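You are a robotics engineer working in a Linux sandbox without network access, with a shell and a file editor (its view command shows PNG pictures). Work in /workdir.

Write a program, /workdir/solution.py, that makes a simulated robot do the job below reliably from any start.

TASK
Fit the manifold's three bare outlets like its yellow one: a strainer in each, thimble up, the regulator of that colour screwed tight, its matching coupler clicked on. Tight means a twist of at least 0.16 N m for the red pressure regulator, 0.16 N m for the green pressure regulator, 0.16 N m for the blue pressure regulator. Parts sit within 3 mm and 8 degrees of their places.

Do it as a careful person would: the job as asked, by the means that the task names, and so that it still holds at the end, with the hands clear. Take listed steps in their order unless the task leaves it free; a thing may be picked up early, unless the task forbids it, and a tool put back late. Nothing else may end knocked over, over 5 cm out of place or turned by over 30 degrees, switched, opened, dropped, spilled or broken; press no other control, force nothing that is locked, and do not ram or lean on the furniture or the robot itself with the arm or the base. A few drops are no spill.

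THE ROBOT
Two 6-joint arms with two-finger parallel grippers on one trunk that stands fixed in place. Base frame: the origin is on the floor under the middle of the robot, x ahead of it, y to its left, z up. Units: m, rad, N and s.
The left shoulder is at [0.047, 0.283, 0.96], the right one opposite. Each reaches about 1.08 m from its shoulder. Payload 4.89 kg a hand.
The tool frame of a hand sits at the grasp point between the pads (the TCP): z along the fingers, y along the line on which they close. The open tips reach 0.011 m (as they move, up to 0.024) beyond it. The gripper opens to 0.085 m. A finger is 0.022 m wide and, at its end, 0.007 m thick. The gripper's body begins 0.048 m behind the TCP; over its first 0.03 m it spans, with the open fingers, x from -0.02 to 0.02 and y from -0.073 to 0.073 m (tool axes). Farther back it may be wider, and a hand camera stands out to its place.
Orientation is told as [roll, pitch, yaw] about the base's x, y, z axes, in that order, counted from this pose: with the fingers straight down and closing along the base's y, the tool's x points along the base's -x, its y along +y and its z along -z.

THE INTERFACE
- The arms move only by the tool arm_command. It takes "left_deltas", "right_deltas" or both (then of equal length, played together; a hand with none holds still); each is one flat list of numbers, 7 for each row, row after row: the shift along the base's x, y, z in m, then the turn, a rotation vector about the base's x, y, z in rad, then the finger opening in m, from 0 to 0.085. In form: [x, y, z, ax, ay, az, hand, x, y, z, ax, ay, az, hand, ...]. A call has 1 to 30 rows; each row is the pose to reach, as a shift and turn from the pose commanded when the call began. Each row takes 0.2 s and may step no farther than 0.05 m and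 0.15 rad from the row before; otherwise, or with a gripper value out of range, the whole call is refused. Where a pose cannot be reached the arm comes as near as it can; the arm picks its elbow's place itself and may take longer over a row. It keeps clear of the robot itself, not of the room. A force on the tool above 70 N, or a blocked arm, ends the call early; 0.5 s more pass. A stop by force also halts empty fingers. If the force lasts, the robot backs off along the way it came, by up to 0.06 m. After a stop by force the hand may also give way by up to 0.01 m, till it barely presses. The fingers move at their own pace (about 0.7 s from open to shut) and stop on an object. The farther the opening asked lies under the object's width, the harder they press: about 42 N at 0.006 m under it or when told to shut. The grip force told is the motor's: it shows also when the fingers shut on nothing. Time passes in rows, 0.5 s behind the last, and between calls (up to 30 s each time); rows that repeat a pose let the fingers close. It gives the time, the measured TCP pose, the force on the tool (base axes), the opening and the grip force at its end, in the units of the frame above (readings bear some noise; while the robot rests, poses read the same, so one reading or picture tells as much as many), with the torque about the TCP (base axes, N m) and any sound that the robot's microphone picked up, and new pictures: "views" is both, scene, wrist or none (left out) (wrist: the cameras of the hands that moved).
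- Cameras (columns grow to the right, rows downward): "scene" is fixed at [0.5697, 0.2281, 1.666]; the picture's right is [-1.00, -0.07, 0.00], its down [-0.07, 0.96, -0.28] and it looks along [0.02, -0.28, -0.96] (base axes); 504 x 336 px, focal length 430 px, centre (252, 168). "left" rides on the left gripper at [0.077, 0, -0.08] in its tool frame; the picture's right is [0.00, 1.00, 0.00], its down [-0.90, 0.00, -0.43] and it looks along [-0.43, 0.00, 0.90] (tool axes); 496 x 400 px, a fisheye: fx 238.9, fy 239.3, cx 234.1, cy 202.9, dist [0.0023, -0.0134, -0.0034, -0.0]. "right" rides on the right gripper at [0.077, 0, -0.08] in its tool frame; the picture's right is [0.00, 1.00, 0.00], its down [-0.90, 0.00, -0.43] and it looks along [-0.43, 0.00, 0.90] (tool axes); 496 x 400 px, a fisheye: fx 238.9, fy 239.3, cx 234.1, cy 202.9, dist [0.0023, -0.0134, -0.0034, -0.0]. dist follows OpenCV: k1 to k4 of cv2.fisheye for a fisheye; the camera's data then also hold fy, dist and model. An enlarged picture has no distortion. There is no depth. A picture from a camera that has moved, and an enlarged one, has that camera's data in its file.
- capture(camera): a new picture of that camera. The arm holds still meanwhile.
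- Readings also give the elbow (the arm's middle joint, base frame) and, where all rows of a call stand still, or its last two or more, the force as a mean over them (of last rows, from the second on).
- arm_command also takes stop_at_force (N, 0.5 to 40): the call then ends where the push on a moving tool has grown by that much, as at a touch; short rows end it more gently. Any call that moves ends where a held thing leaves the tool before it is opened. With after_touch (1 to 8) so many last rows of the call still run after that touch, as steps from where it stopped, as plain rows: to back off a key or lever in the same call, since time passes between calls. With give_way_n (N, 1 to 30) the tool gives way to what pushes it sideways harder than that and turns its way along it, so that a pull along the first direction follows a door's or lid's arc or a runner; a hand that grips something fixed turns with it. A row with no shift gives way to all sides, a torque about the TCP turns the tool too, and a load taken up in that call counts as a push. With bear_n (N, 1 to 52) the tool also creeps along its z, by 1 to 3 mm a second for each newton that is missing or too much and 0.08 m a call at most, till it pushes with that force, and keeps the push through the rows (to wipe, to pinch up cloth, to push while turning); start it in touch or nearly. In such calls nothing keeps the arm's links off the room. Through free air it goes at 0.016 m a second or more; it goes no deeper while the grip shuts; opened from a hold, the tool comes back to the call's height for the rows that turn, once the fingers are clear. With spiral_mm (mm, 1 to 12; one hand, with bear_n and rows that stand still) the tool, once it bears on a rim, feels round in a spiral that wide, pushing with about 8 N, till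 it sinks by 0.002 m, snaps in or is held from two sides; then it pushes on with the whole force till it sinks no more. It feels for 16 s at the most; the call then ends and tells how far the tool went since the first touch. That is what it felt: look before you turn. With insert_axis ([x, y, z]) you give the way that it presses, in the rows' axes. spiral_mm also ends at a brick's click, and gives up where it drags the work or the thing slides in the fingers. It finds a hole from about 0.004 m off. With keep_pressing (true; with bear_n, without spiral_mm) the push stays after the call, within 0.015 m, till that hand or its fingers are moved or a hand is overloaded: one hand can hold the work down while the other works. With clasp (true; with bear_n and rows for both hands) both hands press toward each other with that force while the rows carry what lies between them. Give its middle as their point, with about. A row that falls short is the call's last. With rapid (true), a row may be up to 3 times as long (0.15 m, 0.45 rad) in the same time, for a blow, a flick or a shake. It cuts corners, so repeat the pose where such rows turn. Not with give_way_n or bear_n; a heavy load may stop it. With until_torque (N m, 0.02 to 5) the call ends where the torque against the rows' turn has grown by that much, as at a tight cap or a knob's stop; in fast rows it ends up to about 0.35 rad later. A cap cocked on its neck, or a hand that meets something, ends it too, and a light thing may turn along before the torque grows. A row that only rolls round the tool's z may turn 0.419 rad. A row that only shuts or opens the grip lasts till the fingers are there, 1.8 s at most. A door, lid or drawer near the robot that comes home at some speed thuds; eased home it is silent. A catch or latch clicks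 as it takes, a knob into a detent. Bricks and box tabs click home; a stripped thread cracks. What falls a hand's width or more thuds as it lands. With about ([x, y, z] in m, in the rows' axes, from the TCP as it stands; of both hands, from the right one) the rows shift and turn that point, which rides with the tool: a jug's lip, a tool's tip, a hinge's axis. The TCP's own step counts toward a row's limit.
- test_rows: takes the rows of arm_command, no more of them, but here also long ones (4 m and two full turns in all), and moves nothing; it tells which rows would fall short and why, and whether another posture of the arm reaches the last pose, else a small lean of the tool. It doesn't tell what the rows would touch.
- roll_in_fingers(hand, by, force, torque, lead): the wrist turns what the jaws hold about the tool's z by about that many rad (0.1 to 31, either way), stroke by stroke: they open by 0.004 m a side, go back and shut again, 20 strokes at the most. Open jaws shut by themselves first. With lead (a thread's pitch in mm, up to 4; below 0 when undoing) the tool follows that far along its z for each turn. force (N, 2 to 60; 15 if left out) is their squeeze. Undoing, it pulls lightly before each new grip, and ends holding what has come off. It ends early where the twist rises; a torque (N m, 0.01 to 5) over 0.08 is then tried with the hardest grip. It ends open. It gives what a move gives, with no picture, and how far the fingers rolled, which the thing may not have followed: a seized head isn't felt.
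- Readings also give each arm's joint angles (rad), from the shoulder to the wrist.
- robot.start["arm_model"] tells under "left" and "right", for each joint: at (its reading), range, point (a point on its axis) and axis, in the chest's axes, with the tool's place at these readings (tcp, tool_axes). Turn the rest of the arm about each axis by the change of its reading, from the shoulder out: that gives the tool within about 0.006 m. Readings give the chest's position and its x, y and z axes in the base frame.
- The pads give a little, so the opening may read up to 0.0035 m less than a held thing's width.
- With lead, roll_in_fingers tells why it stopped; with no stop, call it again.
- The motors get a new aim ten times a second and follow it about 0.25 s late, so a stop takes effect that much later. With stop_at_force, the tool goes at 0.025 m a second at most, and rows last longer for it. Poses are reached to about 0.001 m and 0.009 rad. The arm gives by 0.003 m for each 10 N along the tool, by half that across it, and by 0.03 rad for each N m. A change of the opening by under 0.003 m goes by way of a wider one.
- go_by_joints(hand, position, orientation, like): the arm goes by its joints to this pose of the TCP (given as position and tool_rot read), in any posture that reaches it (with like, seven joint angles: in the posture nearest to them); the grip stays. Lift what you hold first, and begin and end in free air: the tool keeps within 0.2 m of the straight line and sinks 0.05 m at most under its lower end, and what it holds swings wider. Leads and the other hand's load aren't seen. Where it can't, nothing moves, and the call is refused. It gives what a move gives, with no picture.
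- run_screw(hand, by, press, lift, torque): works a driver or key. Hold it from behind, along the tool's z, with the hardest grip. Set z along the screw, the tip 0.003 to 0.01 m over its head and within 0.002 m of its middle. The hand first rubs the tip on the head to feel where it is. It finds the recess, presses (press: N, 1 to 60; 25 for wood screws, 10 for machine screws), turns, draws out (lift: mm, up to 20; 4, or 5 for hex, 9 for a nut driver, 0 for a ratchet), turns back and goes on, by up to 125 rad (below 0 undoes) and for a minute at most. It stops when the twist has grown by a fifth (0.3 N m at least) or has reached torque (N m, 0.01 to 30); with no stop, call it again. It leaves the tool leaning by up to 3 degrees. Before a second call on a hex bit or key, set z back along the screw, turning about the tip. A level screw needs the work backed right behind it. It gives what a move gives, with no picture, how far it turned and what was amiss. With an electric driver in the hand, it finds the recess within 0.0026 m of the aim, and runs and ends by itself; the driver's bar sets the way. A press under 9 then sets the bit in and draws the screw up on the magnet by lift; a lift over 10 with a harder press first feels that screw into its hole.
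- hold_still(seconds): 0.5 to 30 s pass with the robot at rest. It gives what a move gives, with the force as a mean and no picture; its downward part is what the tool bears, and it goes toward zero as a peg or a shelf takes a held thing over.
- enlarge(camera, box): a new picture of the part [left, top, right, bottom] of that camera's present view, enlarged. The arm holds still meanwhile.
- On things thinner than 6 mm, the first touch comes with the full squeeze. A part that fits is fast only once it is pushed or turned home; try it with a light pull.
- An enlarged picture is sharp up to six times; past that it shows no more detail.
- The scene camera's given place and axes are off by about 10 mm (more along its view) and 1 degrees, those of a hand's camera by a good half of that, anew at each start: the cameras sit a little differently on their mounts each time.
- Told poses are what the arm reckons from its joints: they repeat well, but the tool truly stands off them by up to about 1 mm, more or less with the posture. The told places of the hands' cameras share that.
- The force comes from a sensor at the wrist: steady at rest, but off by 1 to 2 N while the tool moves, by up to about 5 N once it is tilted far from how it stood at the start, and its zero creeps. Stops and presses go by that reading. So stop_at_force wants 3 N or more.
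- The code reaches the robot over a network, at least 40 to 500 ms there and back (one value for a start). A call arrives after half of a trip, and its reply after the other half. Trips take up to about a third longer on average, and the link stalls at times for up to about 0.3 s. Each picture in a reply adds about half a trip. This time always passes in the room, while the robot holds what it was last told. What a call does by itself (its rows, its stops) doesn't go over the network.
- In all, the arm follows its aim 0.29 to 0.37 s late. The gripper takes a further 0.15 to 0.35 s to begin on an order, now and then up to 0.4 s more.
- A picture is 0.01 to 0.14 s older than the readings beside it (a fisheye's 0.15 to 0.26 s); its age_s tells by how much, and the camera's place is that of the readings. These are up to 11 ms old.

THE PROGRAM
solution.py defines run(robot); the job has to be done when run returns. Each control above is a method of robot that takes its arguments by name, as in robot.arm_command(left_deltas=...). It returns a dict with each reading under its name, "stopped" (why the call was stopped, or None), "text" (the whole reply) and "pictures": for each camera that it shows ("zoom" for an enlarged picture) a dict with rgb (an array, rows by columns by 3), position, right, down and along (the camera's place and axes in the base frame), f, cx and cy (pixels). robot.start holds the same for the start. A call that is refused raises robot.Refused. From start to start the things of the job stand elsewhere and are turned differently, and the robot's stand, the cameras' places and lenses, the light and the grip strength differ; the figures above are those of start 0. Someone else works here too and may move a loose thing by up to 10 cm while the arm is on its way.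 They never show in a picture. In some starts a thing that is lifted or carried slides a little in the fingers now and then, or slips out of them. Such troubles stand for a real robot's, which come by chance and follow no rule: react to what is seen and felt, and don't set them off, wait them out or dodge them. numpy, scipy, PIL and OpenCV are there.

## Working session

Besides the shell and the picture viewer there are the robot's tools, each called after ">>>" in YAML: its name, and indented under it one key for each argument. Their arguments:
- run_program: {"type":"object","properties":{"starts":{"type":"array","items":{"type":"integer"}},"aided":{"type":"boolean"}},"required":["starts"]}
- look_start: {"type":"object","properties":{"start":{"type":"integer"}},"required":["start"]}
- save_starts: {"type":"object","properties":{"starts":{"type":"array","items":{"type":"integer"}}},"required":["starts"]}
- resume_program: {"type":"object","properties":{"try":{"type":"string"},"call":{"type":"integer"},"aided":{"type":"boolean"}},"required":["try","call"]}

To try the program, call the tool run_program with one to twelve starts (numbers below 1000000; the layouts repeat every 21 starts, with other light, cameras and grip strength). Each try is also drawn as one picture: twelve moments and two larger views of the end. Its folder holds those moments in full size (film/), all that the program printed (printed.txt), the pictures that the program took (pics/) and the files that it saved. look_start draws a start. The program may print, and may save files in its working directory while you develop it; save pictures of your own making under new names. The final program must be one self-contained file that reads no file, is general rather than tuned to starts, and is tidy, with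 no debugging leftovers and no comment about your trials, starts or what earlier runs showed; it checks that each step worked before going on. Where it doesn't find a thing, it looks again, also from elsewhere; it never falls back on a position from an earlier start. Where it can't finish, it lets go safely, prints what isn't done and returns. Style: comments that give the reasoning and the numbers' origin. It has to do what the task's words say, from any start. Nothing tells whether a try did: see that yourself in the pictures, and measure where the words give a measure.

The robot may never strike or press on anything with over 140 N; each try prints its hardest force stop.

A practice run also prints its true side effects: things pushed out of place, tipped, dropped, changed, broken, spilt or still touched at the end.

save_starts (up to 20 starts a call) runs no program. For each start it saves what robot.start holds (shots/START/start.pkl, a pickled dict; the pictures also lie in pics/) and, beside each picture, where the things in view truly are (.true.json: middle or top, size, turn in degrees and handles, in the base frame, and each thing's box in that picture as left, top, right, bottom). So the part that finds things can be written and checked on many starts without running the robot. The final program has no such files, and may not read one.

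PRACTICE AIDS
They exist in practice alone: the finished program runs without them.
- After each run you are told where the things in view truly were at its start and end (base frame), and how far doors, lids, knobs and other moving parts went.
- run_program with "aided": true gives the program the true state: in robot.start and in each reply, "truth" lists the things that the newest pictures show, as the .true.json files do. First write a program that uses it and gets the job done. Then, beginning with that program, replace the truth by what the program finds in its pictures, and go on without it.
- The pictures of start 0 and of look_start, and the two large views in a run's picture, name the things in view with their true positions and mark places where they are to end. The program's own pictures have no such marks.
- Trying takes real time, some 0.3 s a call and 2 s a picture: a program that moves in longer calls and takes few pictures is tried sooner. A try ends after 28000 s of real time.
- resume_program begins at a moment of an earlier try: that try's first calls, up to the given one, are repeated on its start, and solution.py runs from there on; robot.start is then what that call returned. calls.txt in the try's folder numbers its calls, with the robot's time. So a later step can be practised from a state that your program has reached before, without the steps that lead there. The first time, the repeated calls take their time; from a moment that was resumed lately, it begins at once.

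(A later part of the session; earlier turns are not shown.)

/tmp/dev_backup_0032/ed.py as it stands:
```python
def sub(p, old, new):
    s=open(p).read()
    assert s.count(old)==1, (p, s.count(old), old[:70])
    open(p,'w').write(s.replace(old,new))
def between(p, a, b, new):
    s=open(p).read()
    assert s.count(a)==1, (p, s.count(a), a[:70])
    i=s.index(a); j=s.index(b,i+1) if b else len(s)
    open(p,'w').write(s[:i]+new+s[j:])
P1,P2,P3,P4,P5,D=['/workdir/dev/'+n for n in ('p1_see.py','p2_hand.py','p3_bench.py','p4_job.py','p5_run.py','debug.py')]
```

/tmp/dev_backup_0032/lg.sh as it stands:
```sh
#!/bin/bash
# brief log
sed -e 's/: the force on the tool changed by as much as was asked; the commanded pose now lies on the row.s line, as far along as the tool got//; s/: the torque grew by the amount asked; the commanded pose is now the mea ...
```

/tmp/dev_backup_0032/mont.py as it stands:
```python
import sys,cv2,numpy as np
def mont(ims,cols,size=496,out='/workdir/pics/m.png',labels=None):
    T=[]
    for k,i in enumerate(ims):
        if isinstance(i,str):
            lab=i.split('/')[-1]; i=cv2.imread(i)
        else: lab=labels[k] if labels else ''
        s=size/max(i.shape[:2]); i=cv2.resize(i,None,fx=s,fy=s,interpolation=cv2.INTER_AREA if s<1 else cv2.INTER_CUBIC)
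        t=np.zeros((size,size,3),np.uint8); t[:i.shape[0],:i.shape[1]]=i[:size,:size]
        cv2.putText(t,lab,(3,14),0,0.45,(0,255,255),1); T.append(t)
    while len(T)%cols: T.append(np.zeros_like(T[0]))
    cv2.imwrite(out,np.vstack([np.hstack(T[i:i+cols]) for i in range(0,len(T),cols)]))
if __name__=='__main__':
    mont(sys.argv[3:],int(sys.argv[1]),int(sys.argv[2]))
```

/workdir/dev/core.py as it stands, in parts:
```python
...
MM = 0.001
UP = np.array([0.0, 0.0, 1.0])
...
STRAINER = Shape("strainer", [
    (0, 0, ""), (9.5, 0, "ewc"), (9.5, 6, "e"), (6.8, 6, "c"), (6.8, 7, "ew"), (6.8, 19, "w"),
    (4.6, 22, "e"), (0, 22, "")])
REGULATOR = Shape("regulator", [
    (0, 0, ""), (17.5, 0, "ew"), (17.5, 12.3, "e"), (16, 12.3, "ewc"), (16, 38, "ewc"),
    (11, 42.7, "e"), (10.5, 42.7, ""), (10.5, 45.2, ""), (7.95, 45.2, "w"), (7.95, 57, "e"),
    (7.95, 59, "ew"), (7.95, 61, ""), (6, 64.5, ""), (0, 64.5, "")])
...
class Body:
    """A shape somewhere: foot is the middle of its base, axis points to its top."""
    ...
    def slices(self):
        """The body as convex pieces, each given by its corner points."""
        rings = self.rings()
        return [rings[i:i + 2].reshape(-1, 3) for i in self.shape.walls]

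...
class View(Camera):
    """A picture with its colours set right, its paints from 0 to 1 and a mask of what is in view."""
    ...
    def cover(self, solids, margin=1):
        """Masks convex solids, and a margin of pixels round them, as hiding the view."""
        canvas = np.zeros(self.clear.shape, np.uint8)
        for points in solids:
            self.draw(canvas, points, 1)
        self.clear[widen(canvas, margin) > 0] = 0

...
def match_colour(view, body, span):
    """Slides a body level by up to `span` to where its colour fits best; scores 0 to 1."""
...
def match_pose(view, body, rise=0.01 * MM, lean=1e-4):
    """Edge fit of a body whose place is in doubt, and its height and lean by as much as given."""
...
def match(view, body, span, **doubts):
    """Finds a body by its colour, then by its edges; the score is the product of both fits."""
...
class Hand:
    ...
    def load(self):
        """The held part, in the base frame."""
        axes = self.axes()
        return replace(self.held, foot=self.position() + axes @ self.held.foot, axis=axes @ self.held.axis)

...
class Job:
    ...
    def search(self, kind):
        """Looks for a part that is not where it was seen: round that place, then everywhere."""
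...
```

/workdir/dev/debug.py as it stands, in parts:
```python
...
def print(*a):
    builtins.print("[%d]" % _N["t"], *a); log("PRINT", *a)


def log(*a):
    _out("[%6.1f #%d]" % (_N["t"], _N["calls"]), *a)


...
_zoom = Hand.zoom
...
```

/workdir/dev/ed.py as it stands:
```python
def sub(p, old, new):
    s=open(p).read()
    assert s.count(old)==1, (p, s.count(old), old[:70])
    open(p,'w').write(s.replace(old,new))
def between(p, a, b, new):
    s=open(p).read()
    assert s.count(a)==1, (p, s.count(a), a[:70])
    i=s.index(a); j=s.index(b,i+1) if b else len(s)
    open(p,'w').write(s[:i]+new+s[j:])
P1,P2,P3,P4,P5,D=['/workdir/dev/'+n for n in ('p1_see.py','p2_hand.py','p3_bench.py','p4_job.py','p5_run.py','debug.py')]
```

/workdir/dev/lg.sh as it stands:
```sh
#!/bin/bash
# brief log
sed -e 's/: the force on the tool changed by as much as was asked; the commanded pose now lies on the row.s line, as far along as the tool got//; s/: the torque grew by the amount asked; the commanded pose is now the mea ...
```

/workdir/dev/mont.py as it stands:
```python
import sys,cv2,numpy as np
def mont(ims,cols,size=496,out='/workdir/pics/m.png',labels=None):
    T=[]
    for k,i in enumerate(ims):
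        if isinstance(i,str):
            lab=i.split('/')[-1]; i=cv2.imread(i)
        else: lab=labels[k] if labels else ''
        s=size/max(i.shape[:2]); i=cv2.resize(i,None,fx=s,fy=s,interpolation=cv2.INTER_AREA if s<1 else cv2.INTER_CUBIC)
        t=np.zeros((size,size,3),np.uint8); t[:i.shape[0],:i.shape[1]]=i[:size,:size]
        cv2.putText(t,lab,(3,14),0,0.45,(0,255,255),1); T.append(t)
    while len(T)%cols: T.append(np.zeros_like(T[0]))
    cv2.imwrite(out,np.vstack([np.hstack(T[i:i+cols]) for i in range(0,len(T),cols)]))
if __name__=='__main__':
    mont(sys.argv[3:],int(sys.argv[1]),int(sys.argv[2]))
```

```bash
cd /workdir; dev/lg.sh 024_start8 | grep -nE "FIT|close pic.*outlet|DROP|PRINT" | cut -c1-200 | head -70; ls runs/024_start8/pics | head -4
```

```text
36:[  70.6 #57] === FIT red strainer [695.7  41.9 720.5] ax s0.80 -> green right cost 0.1 h9 tilt 0.00 aside 0 yaws 0.01 0.01
44:[  84.5 #64] PRINT DROP red strainer [0.824 0.003 0.85 ]
53:[  97.7 #72] PRINT The strainer for the green outlet: it is not on its outlet.
55:[  99.7 #73] === FIT red strainer [640.6 207.2 720.5] ax s0.69 -> red right cost 0.8 h9 tilt 0.10 aside 0 yaws 0.01 0.40
65:[ 112.8 #82]    close pic 82 red outlet [824.4  75.5 787.4] ax s0.89 c0.95 d[ 0.2  0.2 -0.1]
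71:[ 120.5 #87] === FIT red strainer [656.8  23.5 720.5] ax s0.71 -> green right cost 0.1 h9 tilt 0.00 aside 0 yaws 0.01 0.01
79:[ 124.0 #91] PRINT The strainer for the green outlet: something new stands by the part.
81:[ 128.6 #92] === FIT red strainer [655.9  24.7 720.5] ax s0.71 -> blue right cost 1.7 h9 tilt 0.00 aside 0 yaws -1.30 0.01
91:[ 142.7 #101]    close pic 101 blue outlet [824.4 -68.5 787.6] ax s0.87 c0.96 d[-0.6  0.2  0.1]
99:[ 163.2 #109] PRINT relay red strainer [644.3  53.6 730.9] ax[ 0.98 -0.11 -0.15] s0.69
116:[ 190.6 #125] PRINT relay red strainer [674.4  -4.1 731.1] ax[-0.97  0.03 -0.22] s0.64
133:[ 217.0 #140] === FIT red strainer [674.4  -4.6 720.5] ax s0.81 -> green right cost 0.0 h9 tilt 0.00 aside 0 yaws 0.01 0.01
143:[ 229.7 #149]    close pic 149 green outlet [824.5   3.6 787.6] ax s0.83 c0.94 d[-0.1  0.3  0.1]
149:[ 237.3 #154] === FIT blue regulator [655.6  92.8 720.5] ax s0.66 -> blue right cost 0.0 h18 tilt 0.00 aside 0 yaws 0.01 0.01
159:[ 251.5 #163]    close pic 163 blue outlet [824.5 -68.6 787.8] ax s0.87 c0.95 d[-0.5  0.1  0.3]
172:[ 334.0 #208] === FIT green regulator [714.5 237.4 720.5] ax s0.74 -> green left cost 0.8 h18 tilt 0.00 aside 0 yaws 0.01 -0.52
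180:[ 353.3 #216] PRINT DROP green regulator [0.808 0.037 0.876]
183:[ 355.7 #217] PRINT The regulator for the green outlet: the part slipped out of the fingers.
185:[ 357.5 #218] === FIT red regulator [ 770.9 -168.4  720.5] ax s0.76 -> red left cost 1.4 h18 tilt 0.20 aside 0 yaws 0.01 0.40
192:[ 372.4 #225] PRINT DROP red regulator [0.82  0.073 0.879]
201:[ 384.7 #233] PRINT The regulator for the red outlet: it is not on its outlet.
208:[ 389.6 #240] PRINT relay red regulator [704.2 -81.9 738.4] ax[ 0.55  0.83 -0.05] s0.70
225:[ 421.8 #256] === FIT red regulator [673.9  96.5 720.5] ax s0.84 -> red left cost 0.3 h18 tilt 0.00 aside 0 yaws 0.01 0.79
235:[ 436.2 #265]    close pic 265 red outlet [824.7  75.  787.5] ax s0.62 c0.83 d[ 0.6 -0.3 -0. ]
244:[ 461.2 #274]    close pic 274 red outlet [824.8  74.9 787.4] ax s0.55 c0.83 d[ 0.6 -0.4 -0.1]
250:[ 479.3 #281] PRINT The regulator for the red outlet: it did not go in.
263:[ 489.9 #291] === FIT red regulator [674.7  98.2 720.5] ax s0.85 -> red left cost 0.3 h18 tilt 0.00 aside 0 yaws 0.01 0.79
273:[ 505.6 #300]    close pic 300 red outlet [824.8  75.3 787.7] ax s0.91 c0.95 d[ 0.6 -0.   0.1]
304:[ 643.9 #386] PRINT relay green regulator [642.9 520.1 738.2] ax[ 0.91 -0.41 -0.04] s0.71
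322:[ 674.7 #403] === FIT green regulator [675.4 118.2 720.5] ax s0.84 -> green left cost 0.3 h18 tilt 0.00 aside 0 yaws 0.01 -0.52
332:[ 689.8 #412]    close pic 412 green outlet [824.5   3.  787.9] ax s0.88 c0.96 d[-0.1 -0.4  0.4]
341:[ 722.3 #424]    close pic 424 green outlet [824.6   3.  787.7] ax s0.85 c0.96 d[ 0.1 -0.3  0.1]
347:[ 732.7 #428] PRINT The regulator for the green outlet: it did not go in.
359:[ 742.6 #437] === FIT green regulator [695.2 -41.7 720.5] ax s0.83 -> green left cost 0.3 h18 tilt 0.00 aside 0 yaws 0.01 -0.52
369:[ 756.0 #446]    close pic 446 green outlet [824.6   3.1 787.6] ax s0.56 c0.83 d[ 0.  -0.2  0.1]
378:[ 772.5 #455]    close pic 455 green outlet [824.4   3.2 787.7] ax s0.56 c0.83 d[-0.2 -0.1  0.1]
384:[ 788.5 #461] PRINT The regulator for the green outlet: it did not go in.
396:[ 798.4 #470] === FIT green regulator [695.2 -41.7 720.5] ax s0.82 -> green left cost 0.3 h18 tilt 0.00 aside 0 yaws 0.01 -0.52
406:[ 812.0 #479]    close pic 479 green outlet [824.7   3.  787.4] ax s0.55 c0.82 d[ 0.1 -0.3 -0.1]
415:[ 830.7 #490]    close pic 490 green outlet [824.4   3.3 787.8] ax s0.55 c0.82 d[-0.2 -0.   0.2]
421:[ 843.0 #495] PRINT The regulator for the green outlet: it did not go in.
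433:[ 853.0 #504] === FIT green regulator [695.1 -42.4 720.5] ax s0.83 -> green left cost 0.3 h18 tilt 0.00 aside 0 yaws 0.01 -0.52
443:[ 866.3 #513]    close pic 513 green outlet [824.5   3.2 787.6] ax s0.55 c0.82 d[-0.1 -0.1  0.1]
452:[ 886.9 #523]    close pic 523 green outlet [824.6   3.1 787.6] ax s0.55 c0.82 d[ 0.1 -0.2  0.1]
458:[ 898.3 #527] PRINT The regulator for the green outlet: it did not go in.
470:[ 908.0 #536] === FIT green regulator [694.9 -41.8 720.5] ax s0.81 -> green left cost 0.3 h18 tilt 0.00 aside 0 yaws 0.01 -0.52
480:[ 921.5 #545]    close pic 545 green outlet [824.7   3.1 787.5] ax s0.75 c0.93 d[ 0.1 -0.2 -0. ]
489:[ 954.2 #557]    close pic 557 green outlet [824.6   3.4 788. ] ax s0.67 c0.87 d[-0.   0.1  0.4]
495:[ 968.1 #563] PRINT The regulator for the green outlet: it did not go in.
507:[ 978.1 #572] === FIT green regulator [694.2 -42.  720.5] ax s0.82 -> green left cost 0.3 h18 tilt 0.00 aside 0 yaws 0.01 -0.52
517:[ 991.6 #581]    close pic 581 green outlet [824.6   3.4 787.4] ax s0.62 c0.83 d[ 0.1  0.1 -0.2]
526:[1004.0 #588]    close pic 588 green outlet [824.7   3.4 787.5] ax s0.56 c0.82 d[ 0.1  0.1 -0.1]
532:[1021.9 #595] PRINT The regulator for the green outlet: it did not go in.
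544:[1031.6 #604] === FIT green regulator [694.8 -41.8 720.5] ax s0.86 -> green left cost 0.3 h18 tilt 0.00 aside 0 yaws 0.01 -0.52
554:[1045.1 #613]    close pic 613 green outlet [824.5   3.1 787.8] ax s0.57 c0.82 d[-0.1 -0.2  0.2]
563:[1057.0 #620]    close pic 620 green outlet [824.6   3.3 787.5] ax s0.55 c0.81 d[ 0. -0. -0.]
569:[1070.4 #625] PRINT The regulator for the green outlet: it did not go in.
581:[1080.3 #634] === FIT green regulator [695.4 -42.2 720.5] ax s0.82 -> green left cost 0.3 h18 tilt 0.00 aside 0 yaws 0.01 -0.52
591:[1093.7 #643]    close pic 643 green outlet [824.5   3.1 787.3] ax s0.54 c0.83 d[-0.  -0.2 -0.3]
600:[1112.4 #653]    close pic 653 green outlet [824.5   3.2 787.5] ax s0.69 c0.88 d[-0.1 -0.1 -0. ]
606:[1124.6 #658] PRINT The regulator for the green outlet: it did not go in.
618:[1134.6 #667] === FIT red coupler [742.1  42.5 720.5] ax s0.55 -> red left cost 0.2 h5 tilt 0.00 aside 0 yaws 0.01 0.01
638:[1166.8 #688] === FIT blue coupler [ 888.4 -155.4  720.5] ax s0.84 -> blue right cost 0.5 h5 tilt 0.00 aside 0 yaws 0.01 0.01
646:[1185.7 #696] PRINT DROP blue coupler [ 0.825 -0.068  0.9  ]
655:[1198.6 #704] PRINT The coupler for the blue outlet: it is not on its outlet.
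663:[1203.4 #712] PRINT relay blue coupler [ 856.3 -133.   736.6] ax[-0.96  0.18 -0.19] s0.68
673:[1219.4 #718] PRINT The coupler for the blue outlet: the fingers did not close on the part.
680:[1227.2 #726] PRINT relay blue coupler [ 849.5 -135.4  738.4] ax[-0.94  0.26 -0.2 ] s0.68
690:[1241.3 #732] PRINT The coupler for the blue outlet: the fingers did not close on the part.
697:[1247.6 #739] PRINT relay blue coupler [ 842.9 -134.9  738.7] ax[-0.86  0.45 -0.23] s0.48
000_left.json
000_left.png
000_right.json
000_right.png
```

```bash
cd /workdir; r=runs/024_start8; python3 dev/mont.py 4 380 $r/v0163_*.jpg $r/v0265_*.jpg $r/v0274_*.jpg $r/v0300_*.jpg $r/v0412_*.jpg $r/v0424_*.jpg $r/v0446_*.jpg $r/v0545_*.jpg; dev/lg.sh 024_start8 | sed -n '330,346p' | cut -c1-260
```

```text
[ 689.8 #411]    check_load pic 411 green regulator [825.5   3.  833.5] ax s0.79 c0.94 d[ 0.5 -1.  -0.6]
[ 689.8 #411]    held [-0.444  -0.     43.4755] [-0.0006  0.     -1.    ] w 0.0316
[ 689.8 #412]    close pic 412 green outlet [824.5   3.  787.9] ax s0.88 c0.96 d[-0.1 -0.4  0.4]
[ 698.8 #417]    settled [-0.9042  0.2827  0.2234  4.4276  3.7039  5.282 ]
[ 700.8 #418]     {'saf': 6} -> stopped in row 7 [0.8261, 0.0031, 0.8318] F [1.1, 1.1, 1.7] T [-0.17, -0.04, 0.02] w 0.0316
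[ 702.1 #419]     {'saf': 6} -> stopped in row 3 [0.826, 0.0028, 0.8317] F [1.8, 0.7, 2.0] T [-0.07, 0.12, 0.02] w 0.0316
[ 719.1 #420]     {'bear_n': 8, 'spiral_mm': 4, 'insert_axis': [0, 0, -1]} -> None [0.8337, 0.0055, 0.8328] F [0.09, 1.0, 7.63] T [-0.07, 0.13, 0.02] w 0.0316 ['the left tool went since the first touch: [0.0078, 0.0025, 0.0013]']
[ 719.1 #420] == insert ['left', 'green', -0.51]
[ 722.3 #422] == check_load ['left']
[ 722.3 #423]    check_load pic 423 green regulator [826.    2.1 835.6] ax[-0.06  0.03  1.  ] s0.74 c0.95 d[ 1.6 -1.3  1. ]
[ 722.3 #423]    held [-2.4883  0.     42.4876] [ 0.067  -0.     -0.9978] w 0.0316
[ 722.3 #424]    close pic 424 green outlet [824.6   3.  787.7] ax s0.85 c0.96 d[ 0.1 -0.3  0.1]
[ 724.2 #425]    settled [ 0.3481  0.1624  0.207   5.592   3.7857 -2.9165]
[ 725.8 #426]     {'saf': 6} -> stopped in row 5 [0.8259, 0.0026, 0.8428] F [0.0, 1.0, 1.2] T [-0.09, -0.08, 0.02] w 0.0316
[ 727.1 #427]     {'saf': 6} -> stopped in row 3 [0.8257, 0.0028, 0.8426] F [0.6, 1.0, 1.3] T [-0.09, -0.05, 0.02] w 0.0316
[ 732.7 #428]     {'bear_n': 8, 'spiral_mm': 4, 'insert_axis': [0, 0, -1]} -> stopped in row 3: it sank and bears again, or is held from two sides; the commanded pose is now the measured one [0.8215, -0.0009, 0.8321] F [1.71, 1.34, 6.15] T [-0.06, 0.06, 0.02] 
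[ 732.7 #428] TROUBLE in fit it did not go in
```

View /workdir/pics/m.png

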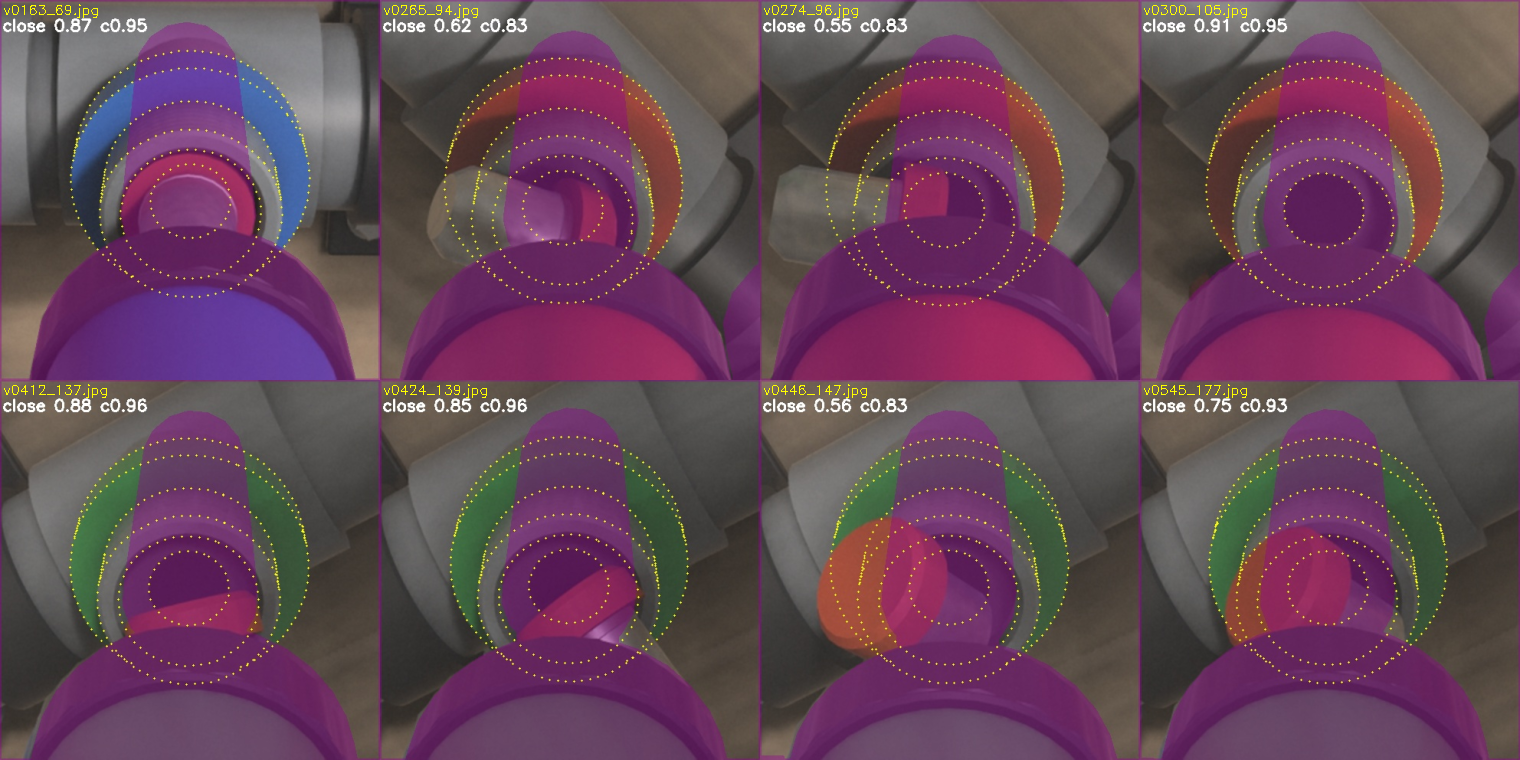

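```bash
cd /workdir; cat runs/024_start8/pics/$(ls runs/024_start8/pics | grep zoom.json | sed -n 30p) | head -c 700; ls runs/024_start8/pics | grep zoom | sed -n 58,62p; cat > dev/t7.py <<'E'
import re,sys,json,pickle,glob
from PIL import Image
from core import *
np.set_printoptions(suppress=True,precision=1)
for run in sys.argv[1:]:
    st=pickle.load(open(f'/workdir/runs/{run}/state.pkl','rb'))
    side=None; held=None
    for l in open(f'/workdir/runs/{run}/log.txt'):
        m=re.search(r"== insert \['(\w+)'",l)
        if m: side=m[1]
        m=re.search(r"check_load pic \d+ (\w+) (\w+) \[([^\]]*)\]",l)
        if m: held=(m[2],np.array(m[3].split(),float)*MM)
        m=re.search(r"close pic (\d+) (\w+) outlet \[([^\]]*)\] ax s([\d.]+)",l)
        if m and held[0]=='regulator':
            n=int(m[1]); f=glob.glob(f'/workdir/runs/{run}/pics/{n:03d}_zoom.png')[0]
            p=json.load(open(f[:-3]+'json')); p={k:np.array(v) if isinstance(v,list) else v for k,v in p.items()}
            p['rgb']=np.array(Image.open(f).convert('RGB'))
            mount,bias,gains=st['hands'][side]
            p['position']=p['position']-bias
            v=View(p,mount,gains)
            v.cover(Body(REGULATOR,'red',held[1],UP).slices(),margin=3)
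            foot=np.array(m[3].split(),float)*MM
            s=Body(STRAINER,'red',foot-5.1*MM*UP,UP)
            c=match_colour(v,s,1*MM); r=match(v,s,1*MM); e=match_pose(v,s)
            print(run,n,m[2],m[4],'colour %.2f'%c.score,'match %.2f'%r.score,(r.foot-s.foot)*1000,'edge %.2f'%e.score,(e.foot-s.foot)*1000)
E
cd dev; python3 t7.py 024_start8 022_start3 022_start5 022_start7 022_start9 022_start11 022_start13
```

```text
{"position": [0.7286, -0.2304, 1.0174], "right": [-0.0109, 0.9999, -0.0058], "down": [0.9016, 0.0123, 0.4323], "along": [0.4324, -0.0005, -0.9017], "f": 374.4, "cx": 237.0, "cy": 501.6, "age_s": 0.234}064_zoom.png
067_zoom.json
067_zoom.png
068_zoom.json
068_zoom.pngTraceback (most recent call last):
  File "/workdir/dev/t7.py", line 15, in <module>
    n=int(m[1]); f=glob.glob(f'/workdir/runs/{run}/pics/{n:03d}_zoom.png')[0]
                   ~~~~~~~~~~~~~~~~~~~~~~~~~~~~~~~~~~~~~~~~~~~~~~~~~~~~~~~^^^
IndexError: list index out of range
```

```bash
cd /workdir; sed -n 1,8p runs/024_start8/calls.txt | cut -c1-200; cd dev; python3 - <<'E'
from ed import *
sub('t7.py',"    side=None; held=None\n","""    side=None; held=None
    num={}; k=0
    for l in open(f'/workdir/runs/{run}/calls.txt'):
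        if 'enlarge' in l or 'capture' in l:
            k+=1; num[int(re.match(r'\\D*(\\d+)',l)[1])]=k
""")
sub('t7.py',"{n:03d}_zoom","{num[n]:03d}_zoom")
E
python3 t7.py 024_start8 022_start3 022_start5 022_start7 022_start9 022_start11 022_start13
```

```text
1 2.9 s arm_command
2 5.8 s arm_command
3 6.0 s capture
4 7.8 s arm_command
5 7.9 s capture
6 8.2 s enlarge
7 11.7 s arm_command
8 11.8 s enlargeTraceback (most recent call last):
  File "/workdir/dev/t7.py", line 19, in <module>
    n=int(m[1]); f=glob.glob(f'/workdir/runs/{run}/pics/{num[n]:03d}_zoom.png')[0]
                   ~~~~~~~~~~~~~~~~~~~~~~~~~~~~~~~~~~~~~~~~~~~~~~~~~~~~~~~~~~~~^^^
IndexError: list index out of range
```

```bash
cd /workdir; ls runs/024_start8/pics | grep png | head -12 | tr '\n' ' '; ls runs/024_start8/pics | grep -c png; grep -cE "enlarge|capture" runs/024_start8/calls.txt; ls runs/024_start8/pics | tail -2
```

```text
000_left.png 000_right.png 000_scene.png 004_left.png 006_left.png 007_zoom.png 010_zoom.png 012_zoom.png 015_zoom.png 017_zoom.png 020_zoom.png 022_left.png 297
294
851_zoom.json
851_zoom.png
```

```bash
cd /workdir/dev; python3 - <<'E'
from ed import *
sub('t7.py',"f=glob.glob(f'/workdir/runs/{run}/pics/{num[n]:03d}_zoom.png')[0]","f=sorted(glob.glob(f'/workdir/runs/{run}/pics/*.png'))[2+num[n]]")
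E
python3 t7.py 024_start8 022_start3 022_start5 022_start7 022_start9 022_start11 022_start13
```

```text
024_start8 163 blue 0.87 colour 0.85 match 0.66 [-0.3 -0.3 -0. ] edge 0.78 [-0.3 -0.3 -0. ]
024_start8 265 red 0.62 colour 0.32 match 0.14 [ 1.9 -0.5  0. ] edge 0.47 [-1.2 -0.1 -0. ]
024_start8 274 red 0.55 colour 0.50 match 0.21 [0.  1.5 0. ] edge 0.54 [-1.4 -0.1 -0. ]
024_start8 300 red 0.91 colour 0.00 match 0.00 [0. 0. 0.] edge 0.38 [0.5 0.8 0. ]
024_start8 412 green 0.88 colour 0.21 match 0.00 [0. 0. 0.] edge 0.53 [-1.3  0.7  0. ]
024_start8 424 green 0.85 colour 0.20 match 0.00 [0. 0. 0.] edge 0.36 [-1.6  0.5  0. ]
024_start8 446 green 0.56 colour 0.41 match 0.10 [ 0.8 -1.2  0. ] edge 0.37 [-0.7  1.1  0. ]
024_start8 455 green 0.56 colour 0.44 match 0.15 [ 0.6 -0.8  0. ] edge 0.31 [ 0.7 -0.8  0. ]
024_start8 479 green 0.55 colour 0.46 match 0.20 [ 1.  -0.2  0. ] edge 0.41 [ 1.  -0.2  0. ]
024_start8 490 green 0.55 colour 0.48 match 0.15 [ 1.  -2.2 -0. ] edge 0.41 [-0.2  1.1  0. ]
024_start8 513 green 0.55 colour 0.46 match 0.15 [ 0.8  0.2 -0. ] edge 0.36 [-0.7  1.   0. ]
024_start8 523 green 0.55 colour 0.41 match 0.12 [ 0.5 -1.1  0. ] edge 0.32 [-0.9  0.7  0. ]
024_start8 545 green 0.75 colour 0.49 match 0.13 [ 1.2 -0.   0. ] edge 0.36 [ 1.5  0.5 -0. ]
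024_start8 557 green 0.67 colour 0.50 match 0.13 [ 0.9 -0.1  0. ] edge 0.27 [ 1.   0.1 -0. ]
024_start8 581 green 0.62 colour 0.50 match 0.16 [ 0.8 -1.4 -0. ] edge 0.41 [-0.   1.3  0. ]
024_start8 588 green 0.56 colour 0.47 match 0.15 [1.3 0.2 0. ] edge 0.28 [1.  0.4 0. ]
024_start8 613 green 0.57 colour 0.46 match 0.19 [ 1.  -0.1 -0. ] edge 0.41 [ 1.  -0.1 -0. ]
024_start8 620 green 0.55 colour 0.45 match 0.15 [ 0.2 -1.9 -0. ] edge 0.44 [-0.3  1.2  0. ]
024_start8 643 green 0.54 colour 0.45 match 0.13 [ 0.9 -0.5  0. ] edge 0.32 [ 1.2 -0.4  0. ]
024_start8 653 green 0.69 colour 0.53 match 0.15 [ 2.9 -0.9 -0. ] edge 0.29 [ 1.1 -0.   0. ]
022_start3 116 green 0.87 colour 0.83 match 0.68 [-0.5 -0.4 -0. ] edge 0.83 [-0.5 -0.4 -0. ]
022_start3 179 red 0.91 colour 0.84 match 0.69 [-0.4 -0.4 -0. ] edge 0.81 [-0.4 -0.4 -0. ]
022_start3 232 blue 0.83 colour 0.86 match 0.66 [-0.3 -0.2 -0. ] edge 0.78 [-0.3 -0.2 -0. ]
022_start5 118 green 0.87 colour 0.82 match 0.65 [-0.3 -0.4 -0. ] edge 0.81 [-0.3 -0.4 -0. ]
022_start5 172 blue 0.83 colour 0.80 match 0.73 [-0.4 -0.2 -0. ] edge 0.92 [-0.4 -0.2 -0. ]
022_start5 238 red 0.77 colour 0.88 match 0.72 [-0.4 -0.3 -0. ] edge 0.82 [-0.4 -0.2 -0. ]
022_start7 115 green 0.86 colour 0.84 match 0.72 [-0.5  0.5 -0. ] edge 0.86 [-0.5  0.5 -0. ]
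022_start7 173 red 0.90 colour 0.85 match 0.68 [ 0.1  0.4 -0. ] edge 0.82 [ 0.1  0.4 -0. ]
022_start7 227 blue 0.84 colour 0.86 match 0.71 [-0.6 -0.1 -0. ] edge 0.84 [-0.6 -0.1 -0. ]
022_start9 115 green 0.82 colour 0.80 match 0.69 [-0.5 -0.2 -0. ] edge 0.85 [-0.5 -0.2 -0. ]
022_start9 172 red 0.81 colour 0.77 match 0.63 [-0.4 -0.6 -0. ] edge 0.83 [-0.4 -0.6 -0. ]
022_start9 229 blue 0.81 colour 0.77 match 0.63 [-0.6 -0.4 -0. ] edge 0.81 [-0.6 -0.4 -0. ]
022_start11 131 blue 0.87 colour 0.81 match 0.41 [1.1 0.2 0. ] edge 0.85 [-0.7  0.2 -0. ]
022_start11 187 red 0.86 colour 0.79 match 0.65 [-0.4 -0.3 -0. ] edge 0.82 [-0.4 -0.3 -0. ]
022_start11 246 green 0.87 colour 0.83 match 0.67 [-0.4  0.5 -0. ] edge 0.76 [-0.4  0.6 -0. ]
022_start13 110 green 0.85 colour 0.86 match 0.69 [ 0.6 -0.2 -0. ] edge 0.79 [ 0.6 -0.2 -0. ]
022_start13 164 red 0.88 colour 0.82 match 0.70 [ 0.4 -0.1 -0. ] edge 0.85 [ 0.4 -0.1 -0. ]
022_start13 219 blue 0.85 colour 0.82 match 0.69 [ 0.1 -0.  -0. ] edge 0.85 [ 0.1 -0.  -0. ]
```

```bash
cd /workdir; dev/lg.sh 024_start8 | sed -n '660,716p' | cut -c1-250; r=runs/024_start8; python3 dev/mont.py 3 400 $r/v0715_*.jpg $r/v0729_*.jpg $r/v0742_*.jpg
```

```text
[1203.4 #710] look right gc(767,-93); gr(695,-42); bc(856,-133); rs(872,92)
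[1203.4 #712]    exam pic 712 red strainer [1046.5  -66.8  730.7] ax[ 0.15  0.98 -0.11] s0.26 c0.74 d[ 1.9 -0.3 -0.3] | red strainer [1038.1  -68.9  732.1] ax[ 0.83  0.26 -0.5 ] s0.21 c0.79 d[-3.2 -0.1  1. ] | red strainer [1038.8  -66.5  731.5] ax[ 
[1203.4 #712] look right gc(767,-93); gr(695,-42); bc(856,-133); rs(872,92)
[1203.4 #712] PRINT relay blue coupler [ 856.3 -133.   736.6] ax[-0.96  0.18 -0.19] s0.68
[1203.4 #712] == relay ['blue coupler [ 856.3 -133.   736.6] ax[-0.96  0.18 -0.19] s0.68']
[1203.4 #712] == pick ['blue coupler [ 856.3 -133.   736.6] ax[-0.96  0.18 -0.19] s0.68', 'right cost 10.0 h24 tilt 0.10 aside 0 yaws 1.38 1.38']
[1212.1 #714] look right gc(767,-93); gr(695,-42); bc(856,-133); rs(872,92)
[1212.1 #715]    close pic 715 blue coupler [ 855.6 -131.8  736.6] ax[-0.96  0.18 -0.19] s0.40 c0.96 d[-0.6  1.2 -0. ]
[1216.8 #717]     {'saf': 6} -> None [0.8322, -0.13, 0.7534] F [1.31, 0.34, 0.35] T [-0.01, 0.17, 0.02] w 0.0592
[1219.4 #718] TROUBLE in pick the fingers did not close on the part
[1219.4 #718] TROUBLE in pick the fingers did not close on the part
[1219.4 #718] TROUBLE in relay the fingers did not close on the part
[1219.4 #718] TROUBLE in relay the fingers did not close on the part
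[1219.4 #718] PRINT The coupler for the blue outlet: the fingers did not close on the part.
[1219.4 #718] == recover
[1221.4 #719] == search [(<<run_path>.Shape object at 0x7f5ff3e84f50>, 'blue')]
[1227.2 #724]    exam pic 724 blue coupler [ 849.5 -135.4  738.4] ax[-0.94  0.26 -0.2 ] s0.68 c0.96 d[ 0.4 -0.8 -0.3] | blue coupler [ 849.8 -135.9  736.4] ax[-0.95  0.27 -0.18] s0.66 c0.95 d[ 1.2 -1.4  1.9] | blue coupler [ 847.3 -136.8  734.9] ax[-
[1227.2 #724] look right gc(767,-93); gr(695,-42); rs(872,92); bc(850,-135)
[1227.2 #726]    exam pic 726 red strainer [1040.1  -70.   731.2] ax[ 0.97 -0.04 -0.23] s0.24 c0.80 d[-0.3 -1.1  0.1] | red strainer [1038.8  -67.9  730.6] ax[ 0.11  0.99 -0.07] s0.22 c0.74 d[-6.  -0.4 -0.5] | red strainer [1039.5  -69.8  731.4] ax[ 
[1227.2 #726] look right gc(767,-93); gr(695,-42); rs(872,92); bc(850,-135)
[1227.2 #726] PRINT relay blue coupler [ 849.5 -135.4  738.4] ax[-0.94  0.26 -0.2 ] s0.68
[1227.2 #726] == relay ['blue coupler [ 849.5 -135.4  738.4] ax[-0.94  0.26 -0.2 ] s0.68']
[1227.2 #726] == pick ['blue coupler [ 849.5 -135.4  738.4] ax[-0.94  0.26 -0.2 ] s0.68', 'right cost 9.5 h24 tilt 0.30 aside 0 yaws 1.30 1.30']
[1234.3 #728] look right gc(767,-93); gr(695,-42); rs(872,92); bc(850,-135)
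[1234.3 #729]    close pic 729 blue coupler [ 849.1 -136.1  738.4] ax[-0.94  0.26 -0.2 ] s0.54 c0.95 d[-0.4 -0.7 -0. ]
[1239.3 #731]     {'saf': 6} -> None [0.8248, -0.1354, 0.7541] F [1.22, 0.45, 0.79] T [-0.11, 0.19, 0.06] w 0.0592
[1241.3 #732] TROUBLE in pick the fingers did not close on the part
[1241.3 #732] TROUBLE in pick the fingers did not close on the part
[1241.3 #732] TROUBLE in relay the fingers did not close on the part
[1241.3 #732] TROUBLE in relay the fingers did not close on the part
[1241.3 #732] PRINT The coupler for the blue outlet: the fingers did not close on the part.
[1241.3 #732] == recover
[1243.5 #733] == search [(<<run_path>.Shape object at 0x7f5ff3e84f50>, 'blue')]
[1247.6 #737]    exam pic 737 blue coupler [ 842.9 -134.9  738.7] ax[-0.86  0.45 -0.23] s0.48 c0.94 d[-0.1  0.  -0. ] | blue coupler [ 843.2 -135.5  736.8] ax[-0.87  0.45 -0.21] s0.48 c0.94 d[ 1.6 -1.3  2.2] | blue coupler [ 843.4 -134.3  739.1] ax[-
[1247.6 #737] look right gc(767,-93); gr(695,-42); rs(872,92); bc(843,-135)
[1247.6 #739]    exam pic 739 red strainer [1040.5  -67.4  731.2] ax[ 0.9  -0.38 -0.23] s0.22 c0.79 d[-0.8 -0.3  0.1] | red strainer [1039.1  -66.1  731.4] ax[ 0.54 -0.79 -0.29] s0.22 c0.73 d[-3.8 -1.   0.3] | red strainer [1039.2  -69.4  730.8] ax[ 
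[1247.6 #739] look right gc(767,-93); gr(695,-42); rs(872,92); bc(843,-135)
[1247.6 #739] PRINT relay blue coupler [ 842.9 -134.9  738.7] ax[-0.86  0.45 -0.23] s0.48
[1247.6 #739] == relay ['blue coupler [ 842.9 -134.9  738.7] ax[-0.86  0.45 -0.23] s0.48']
[1247.6 #739] == pick ['blue coupler [ 842.9 -134.9  738.7] ax[-0.86  0.45 -0.23] s0.48', 'right cost 14.9 h24 tilt 0.40 aside 0 yaws 1.09 1.09']
[1254.7 #741] look right gc(767,-93); gr(695,-42); rs(872,92); bc(843,-135)
[1254.7 #742]    close pic 742 blue coupler [ 842.7 -136.   738.7] ax[-0.86  0.45 -0.23] s0.41 c0.94 d[-0.3 -1.   0. ]
[1259.5 #744]     {'saf': 6} -> None [0.8179, -0.1314, 0.7526] F [1.03, -0.35, 0.95] T [-0.01, 0.14, 0.07] w 0.0592
[1261.5 #745]    held [ -1.6982 -24.35    20.3258] [0. 1. 0.] w 0.05 32.5
[1261.5 #745] == put_down ['right']
[1261.5 #745]    free spot tilt 0.40 (array([0.6742, 0.0584, 0.7205]), 1.57)
[1266.3 #746] == check_load ['right']
[1266.3 #747]    check_load pic 747 blue coupler [673.3  60.2 757.1] ax[-0.99  0.03 -0.15] s0.42 c0.91 d[2.2 1.3 2.6] | blue coupler [673.3  60.2 757.1] ax[-0.99  0.03 -0.15] s0.42 c0.91 d[2.2 1.3 2.6] | blue coupler [673.3  60.2 757.1] ax[-0.99  0.0
[1266.3 #747]    held [ -3.3352 -24.35    22.1209] [0. 1. 0.] w 0.05
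[1269.9 #748]     {'saf': 4} -> stopped in row 7 [0.6508, 0.0474, 0.7525] F [0.8, 0.3, 1.6] T [-0.09, 0.07, 0.02] w 0.05
[1269.9 #748]    let go at blue coupler [674.6  58.5 732.2] ax[-1.   -0.01  0.  ] s0.42 F [0.8 0.3 1.6]
[1276.2 #753]    exam pic 753 blue coupler [672.3  55.5 736.5] ax[-0.98 -0.03 -0.19] s0.65 c0.95 d[ 2.  -0.3  2. ] | blue coupler [671.7  55.5 739.1] ax[-0.97 -0.03 -0.26] s0.64 c0.96 d[-0.5 -0.4  0.3] | blue coupler [652.   55.5 733. ] ax[0.99 0.01 
[1276.2 #753] look right gc(767,-93); gr(695,-42); rs(872,92); bc(672,56)
[1276.2 #754] look right gc(767,-93); gr(695,-42); rs(872,92); bc(672,56)
[1276.2 #754] PRINT relay blue coupler [672.3  55.5 736.5] ax[-0.98 -0.03 -0.19] s0.65
[1276.2 #754] == relay ['blue coupler [672.3  55.5 736.5] ax[-0.98 -0.03 -0.19] s0.65']
[1276.2 #754] == pick ['blue coupler [672.3  55.5 736.5] ax[-0.98 -0.03 -0.19] s0.65', 'right cost 0.0 h14 tilt 0.45 aside 0 yaws 0.03 0.03']
```

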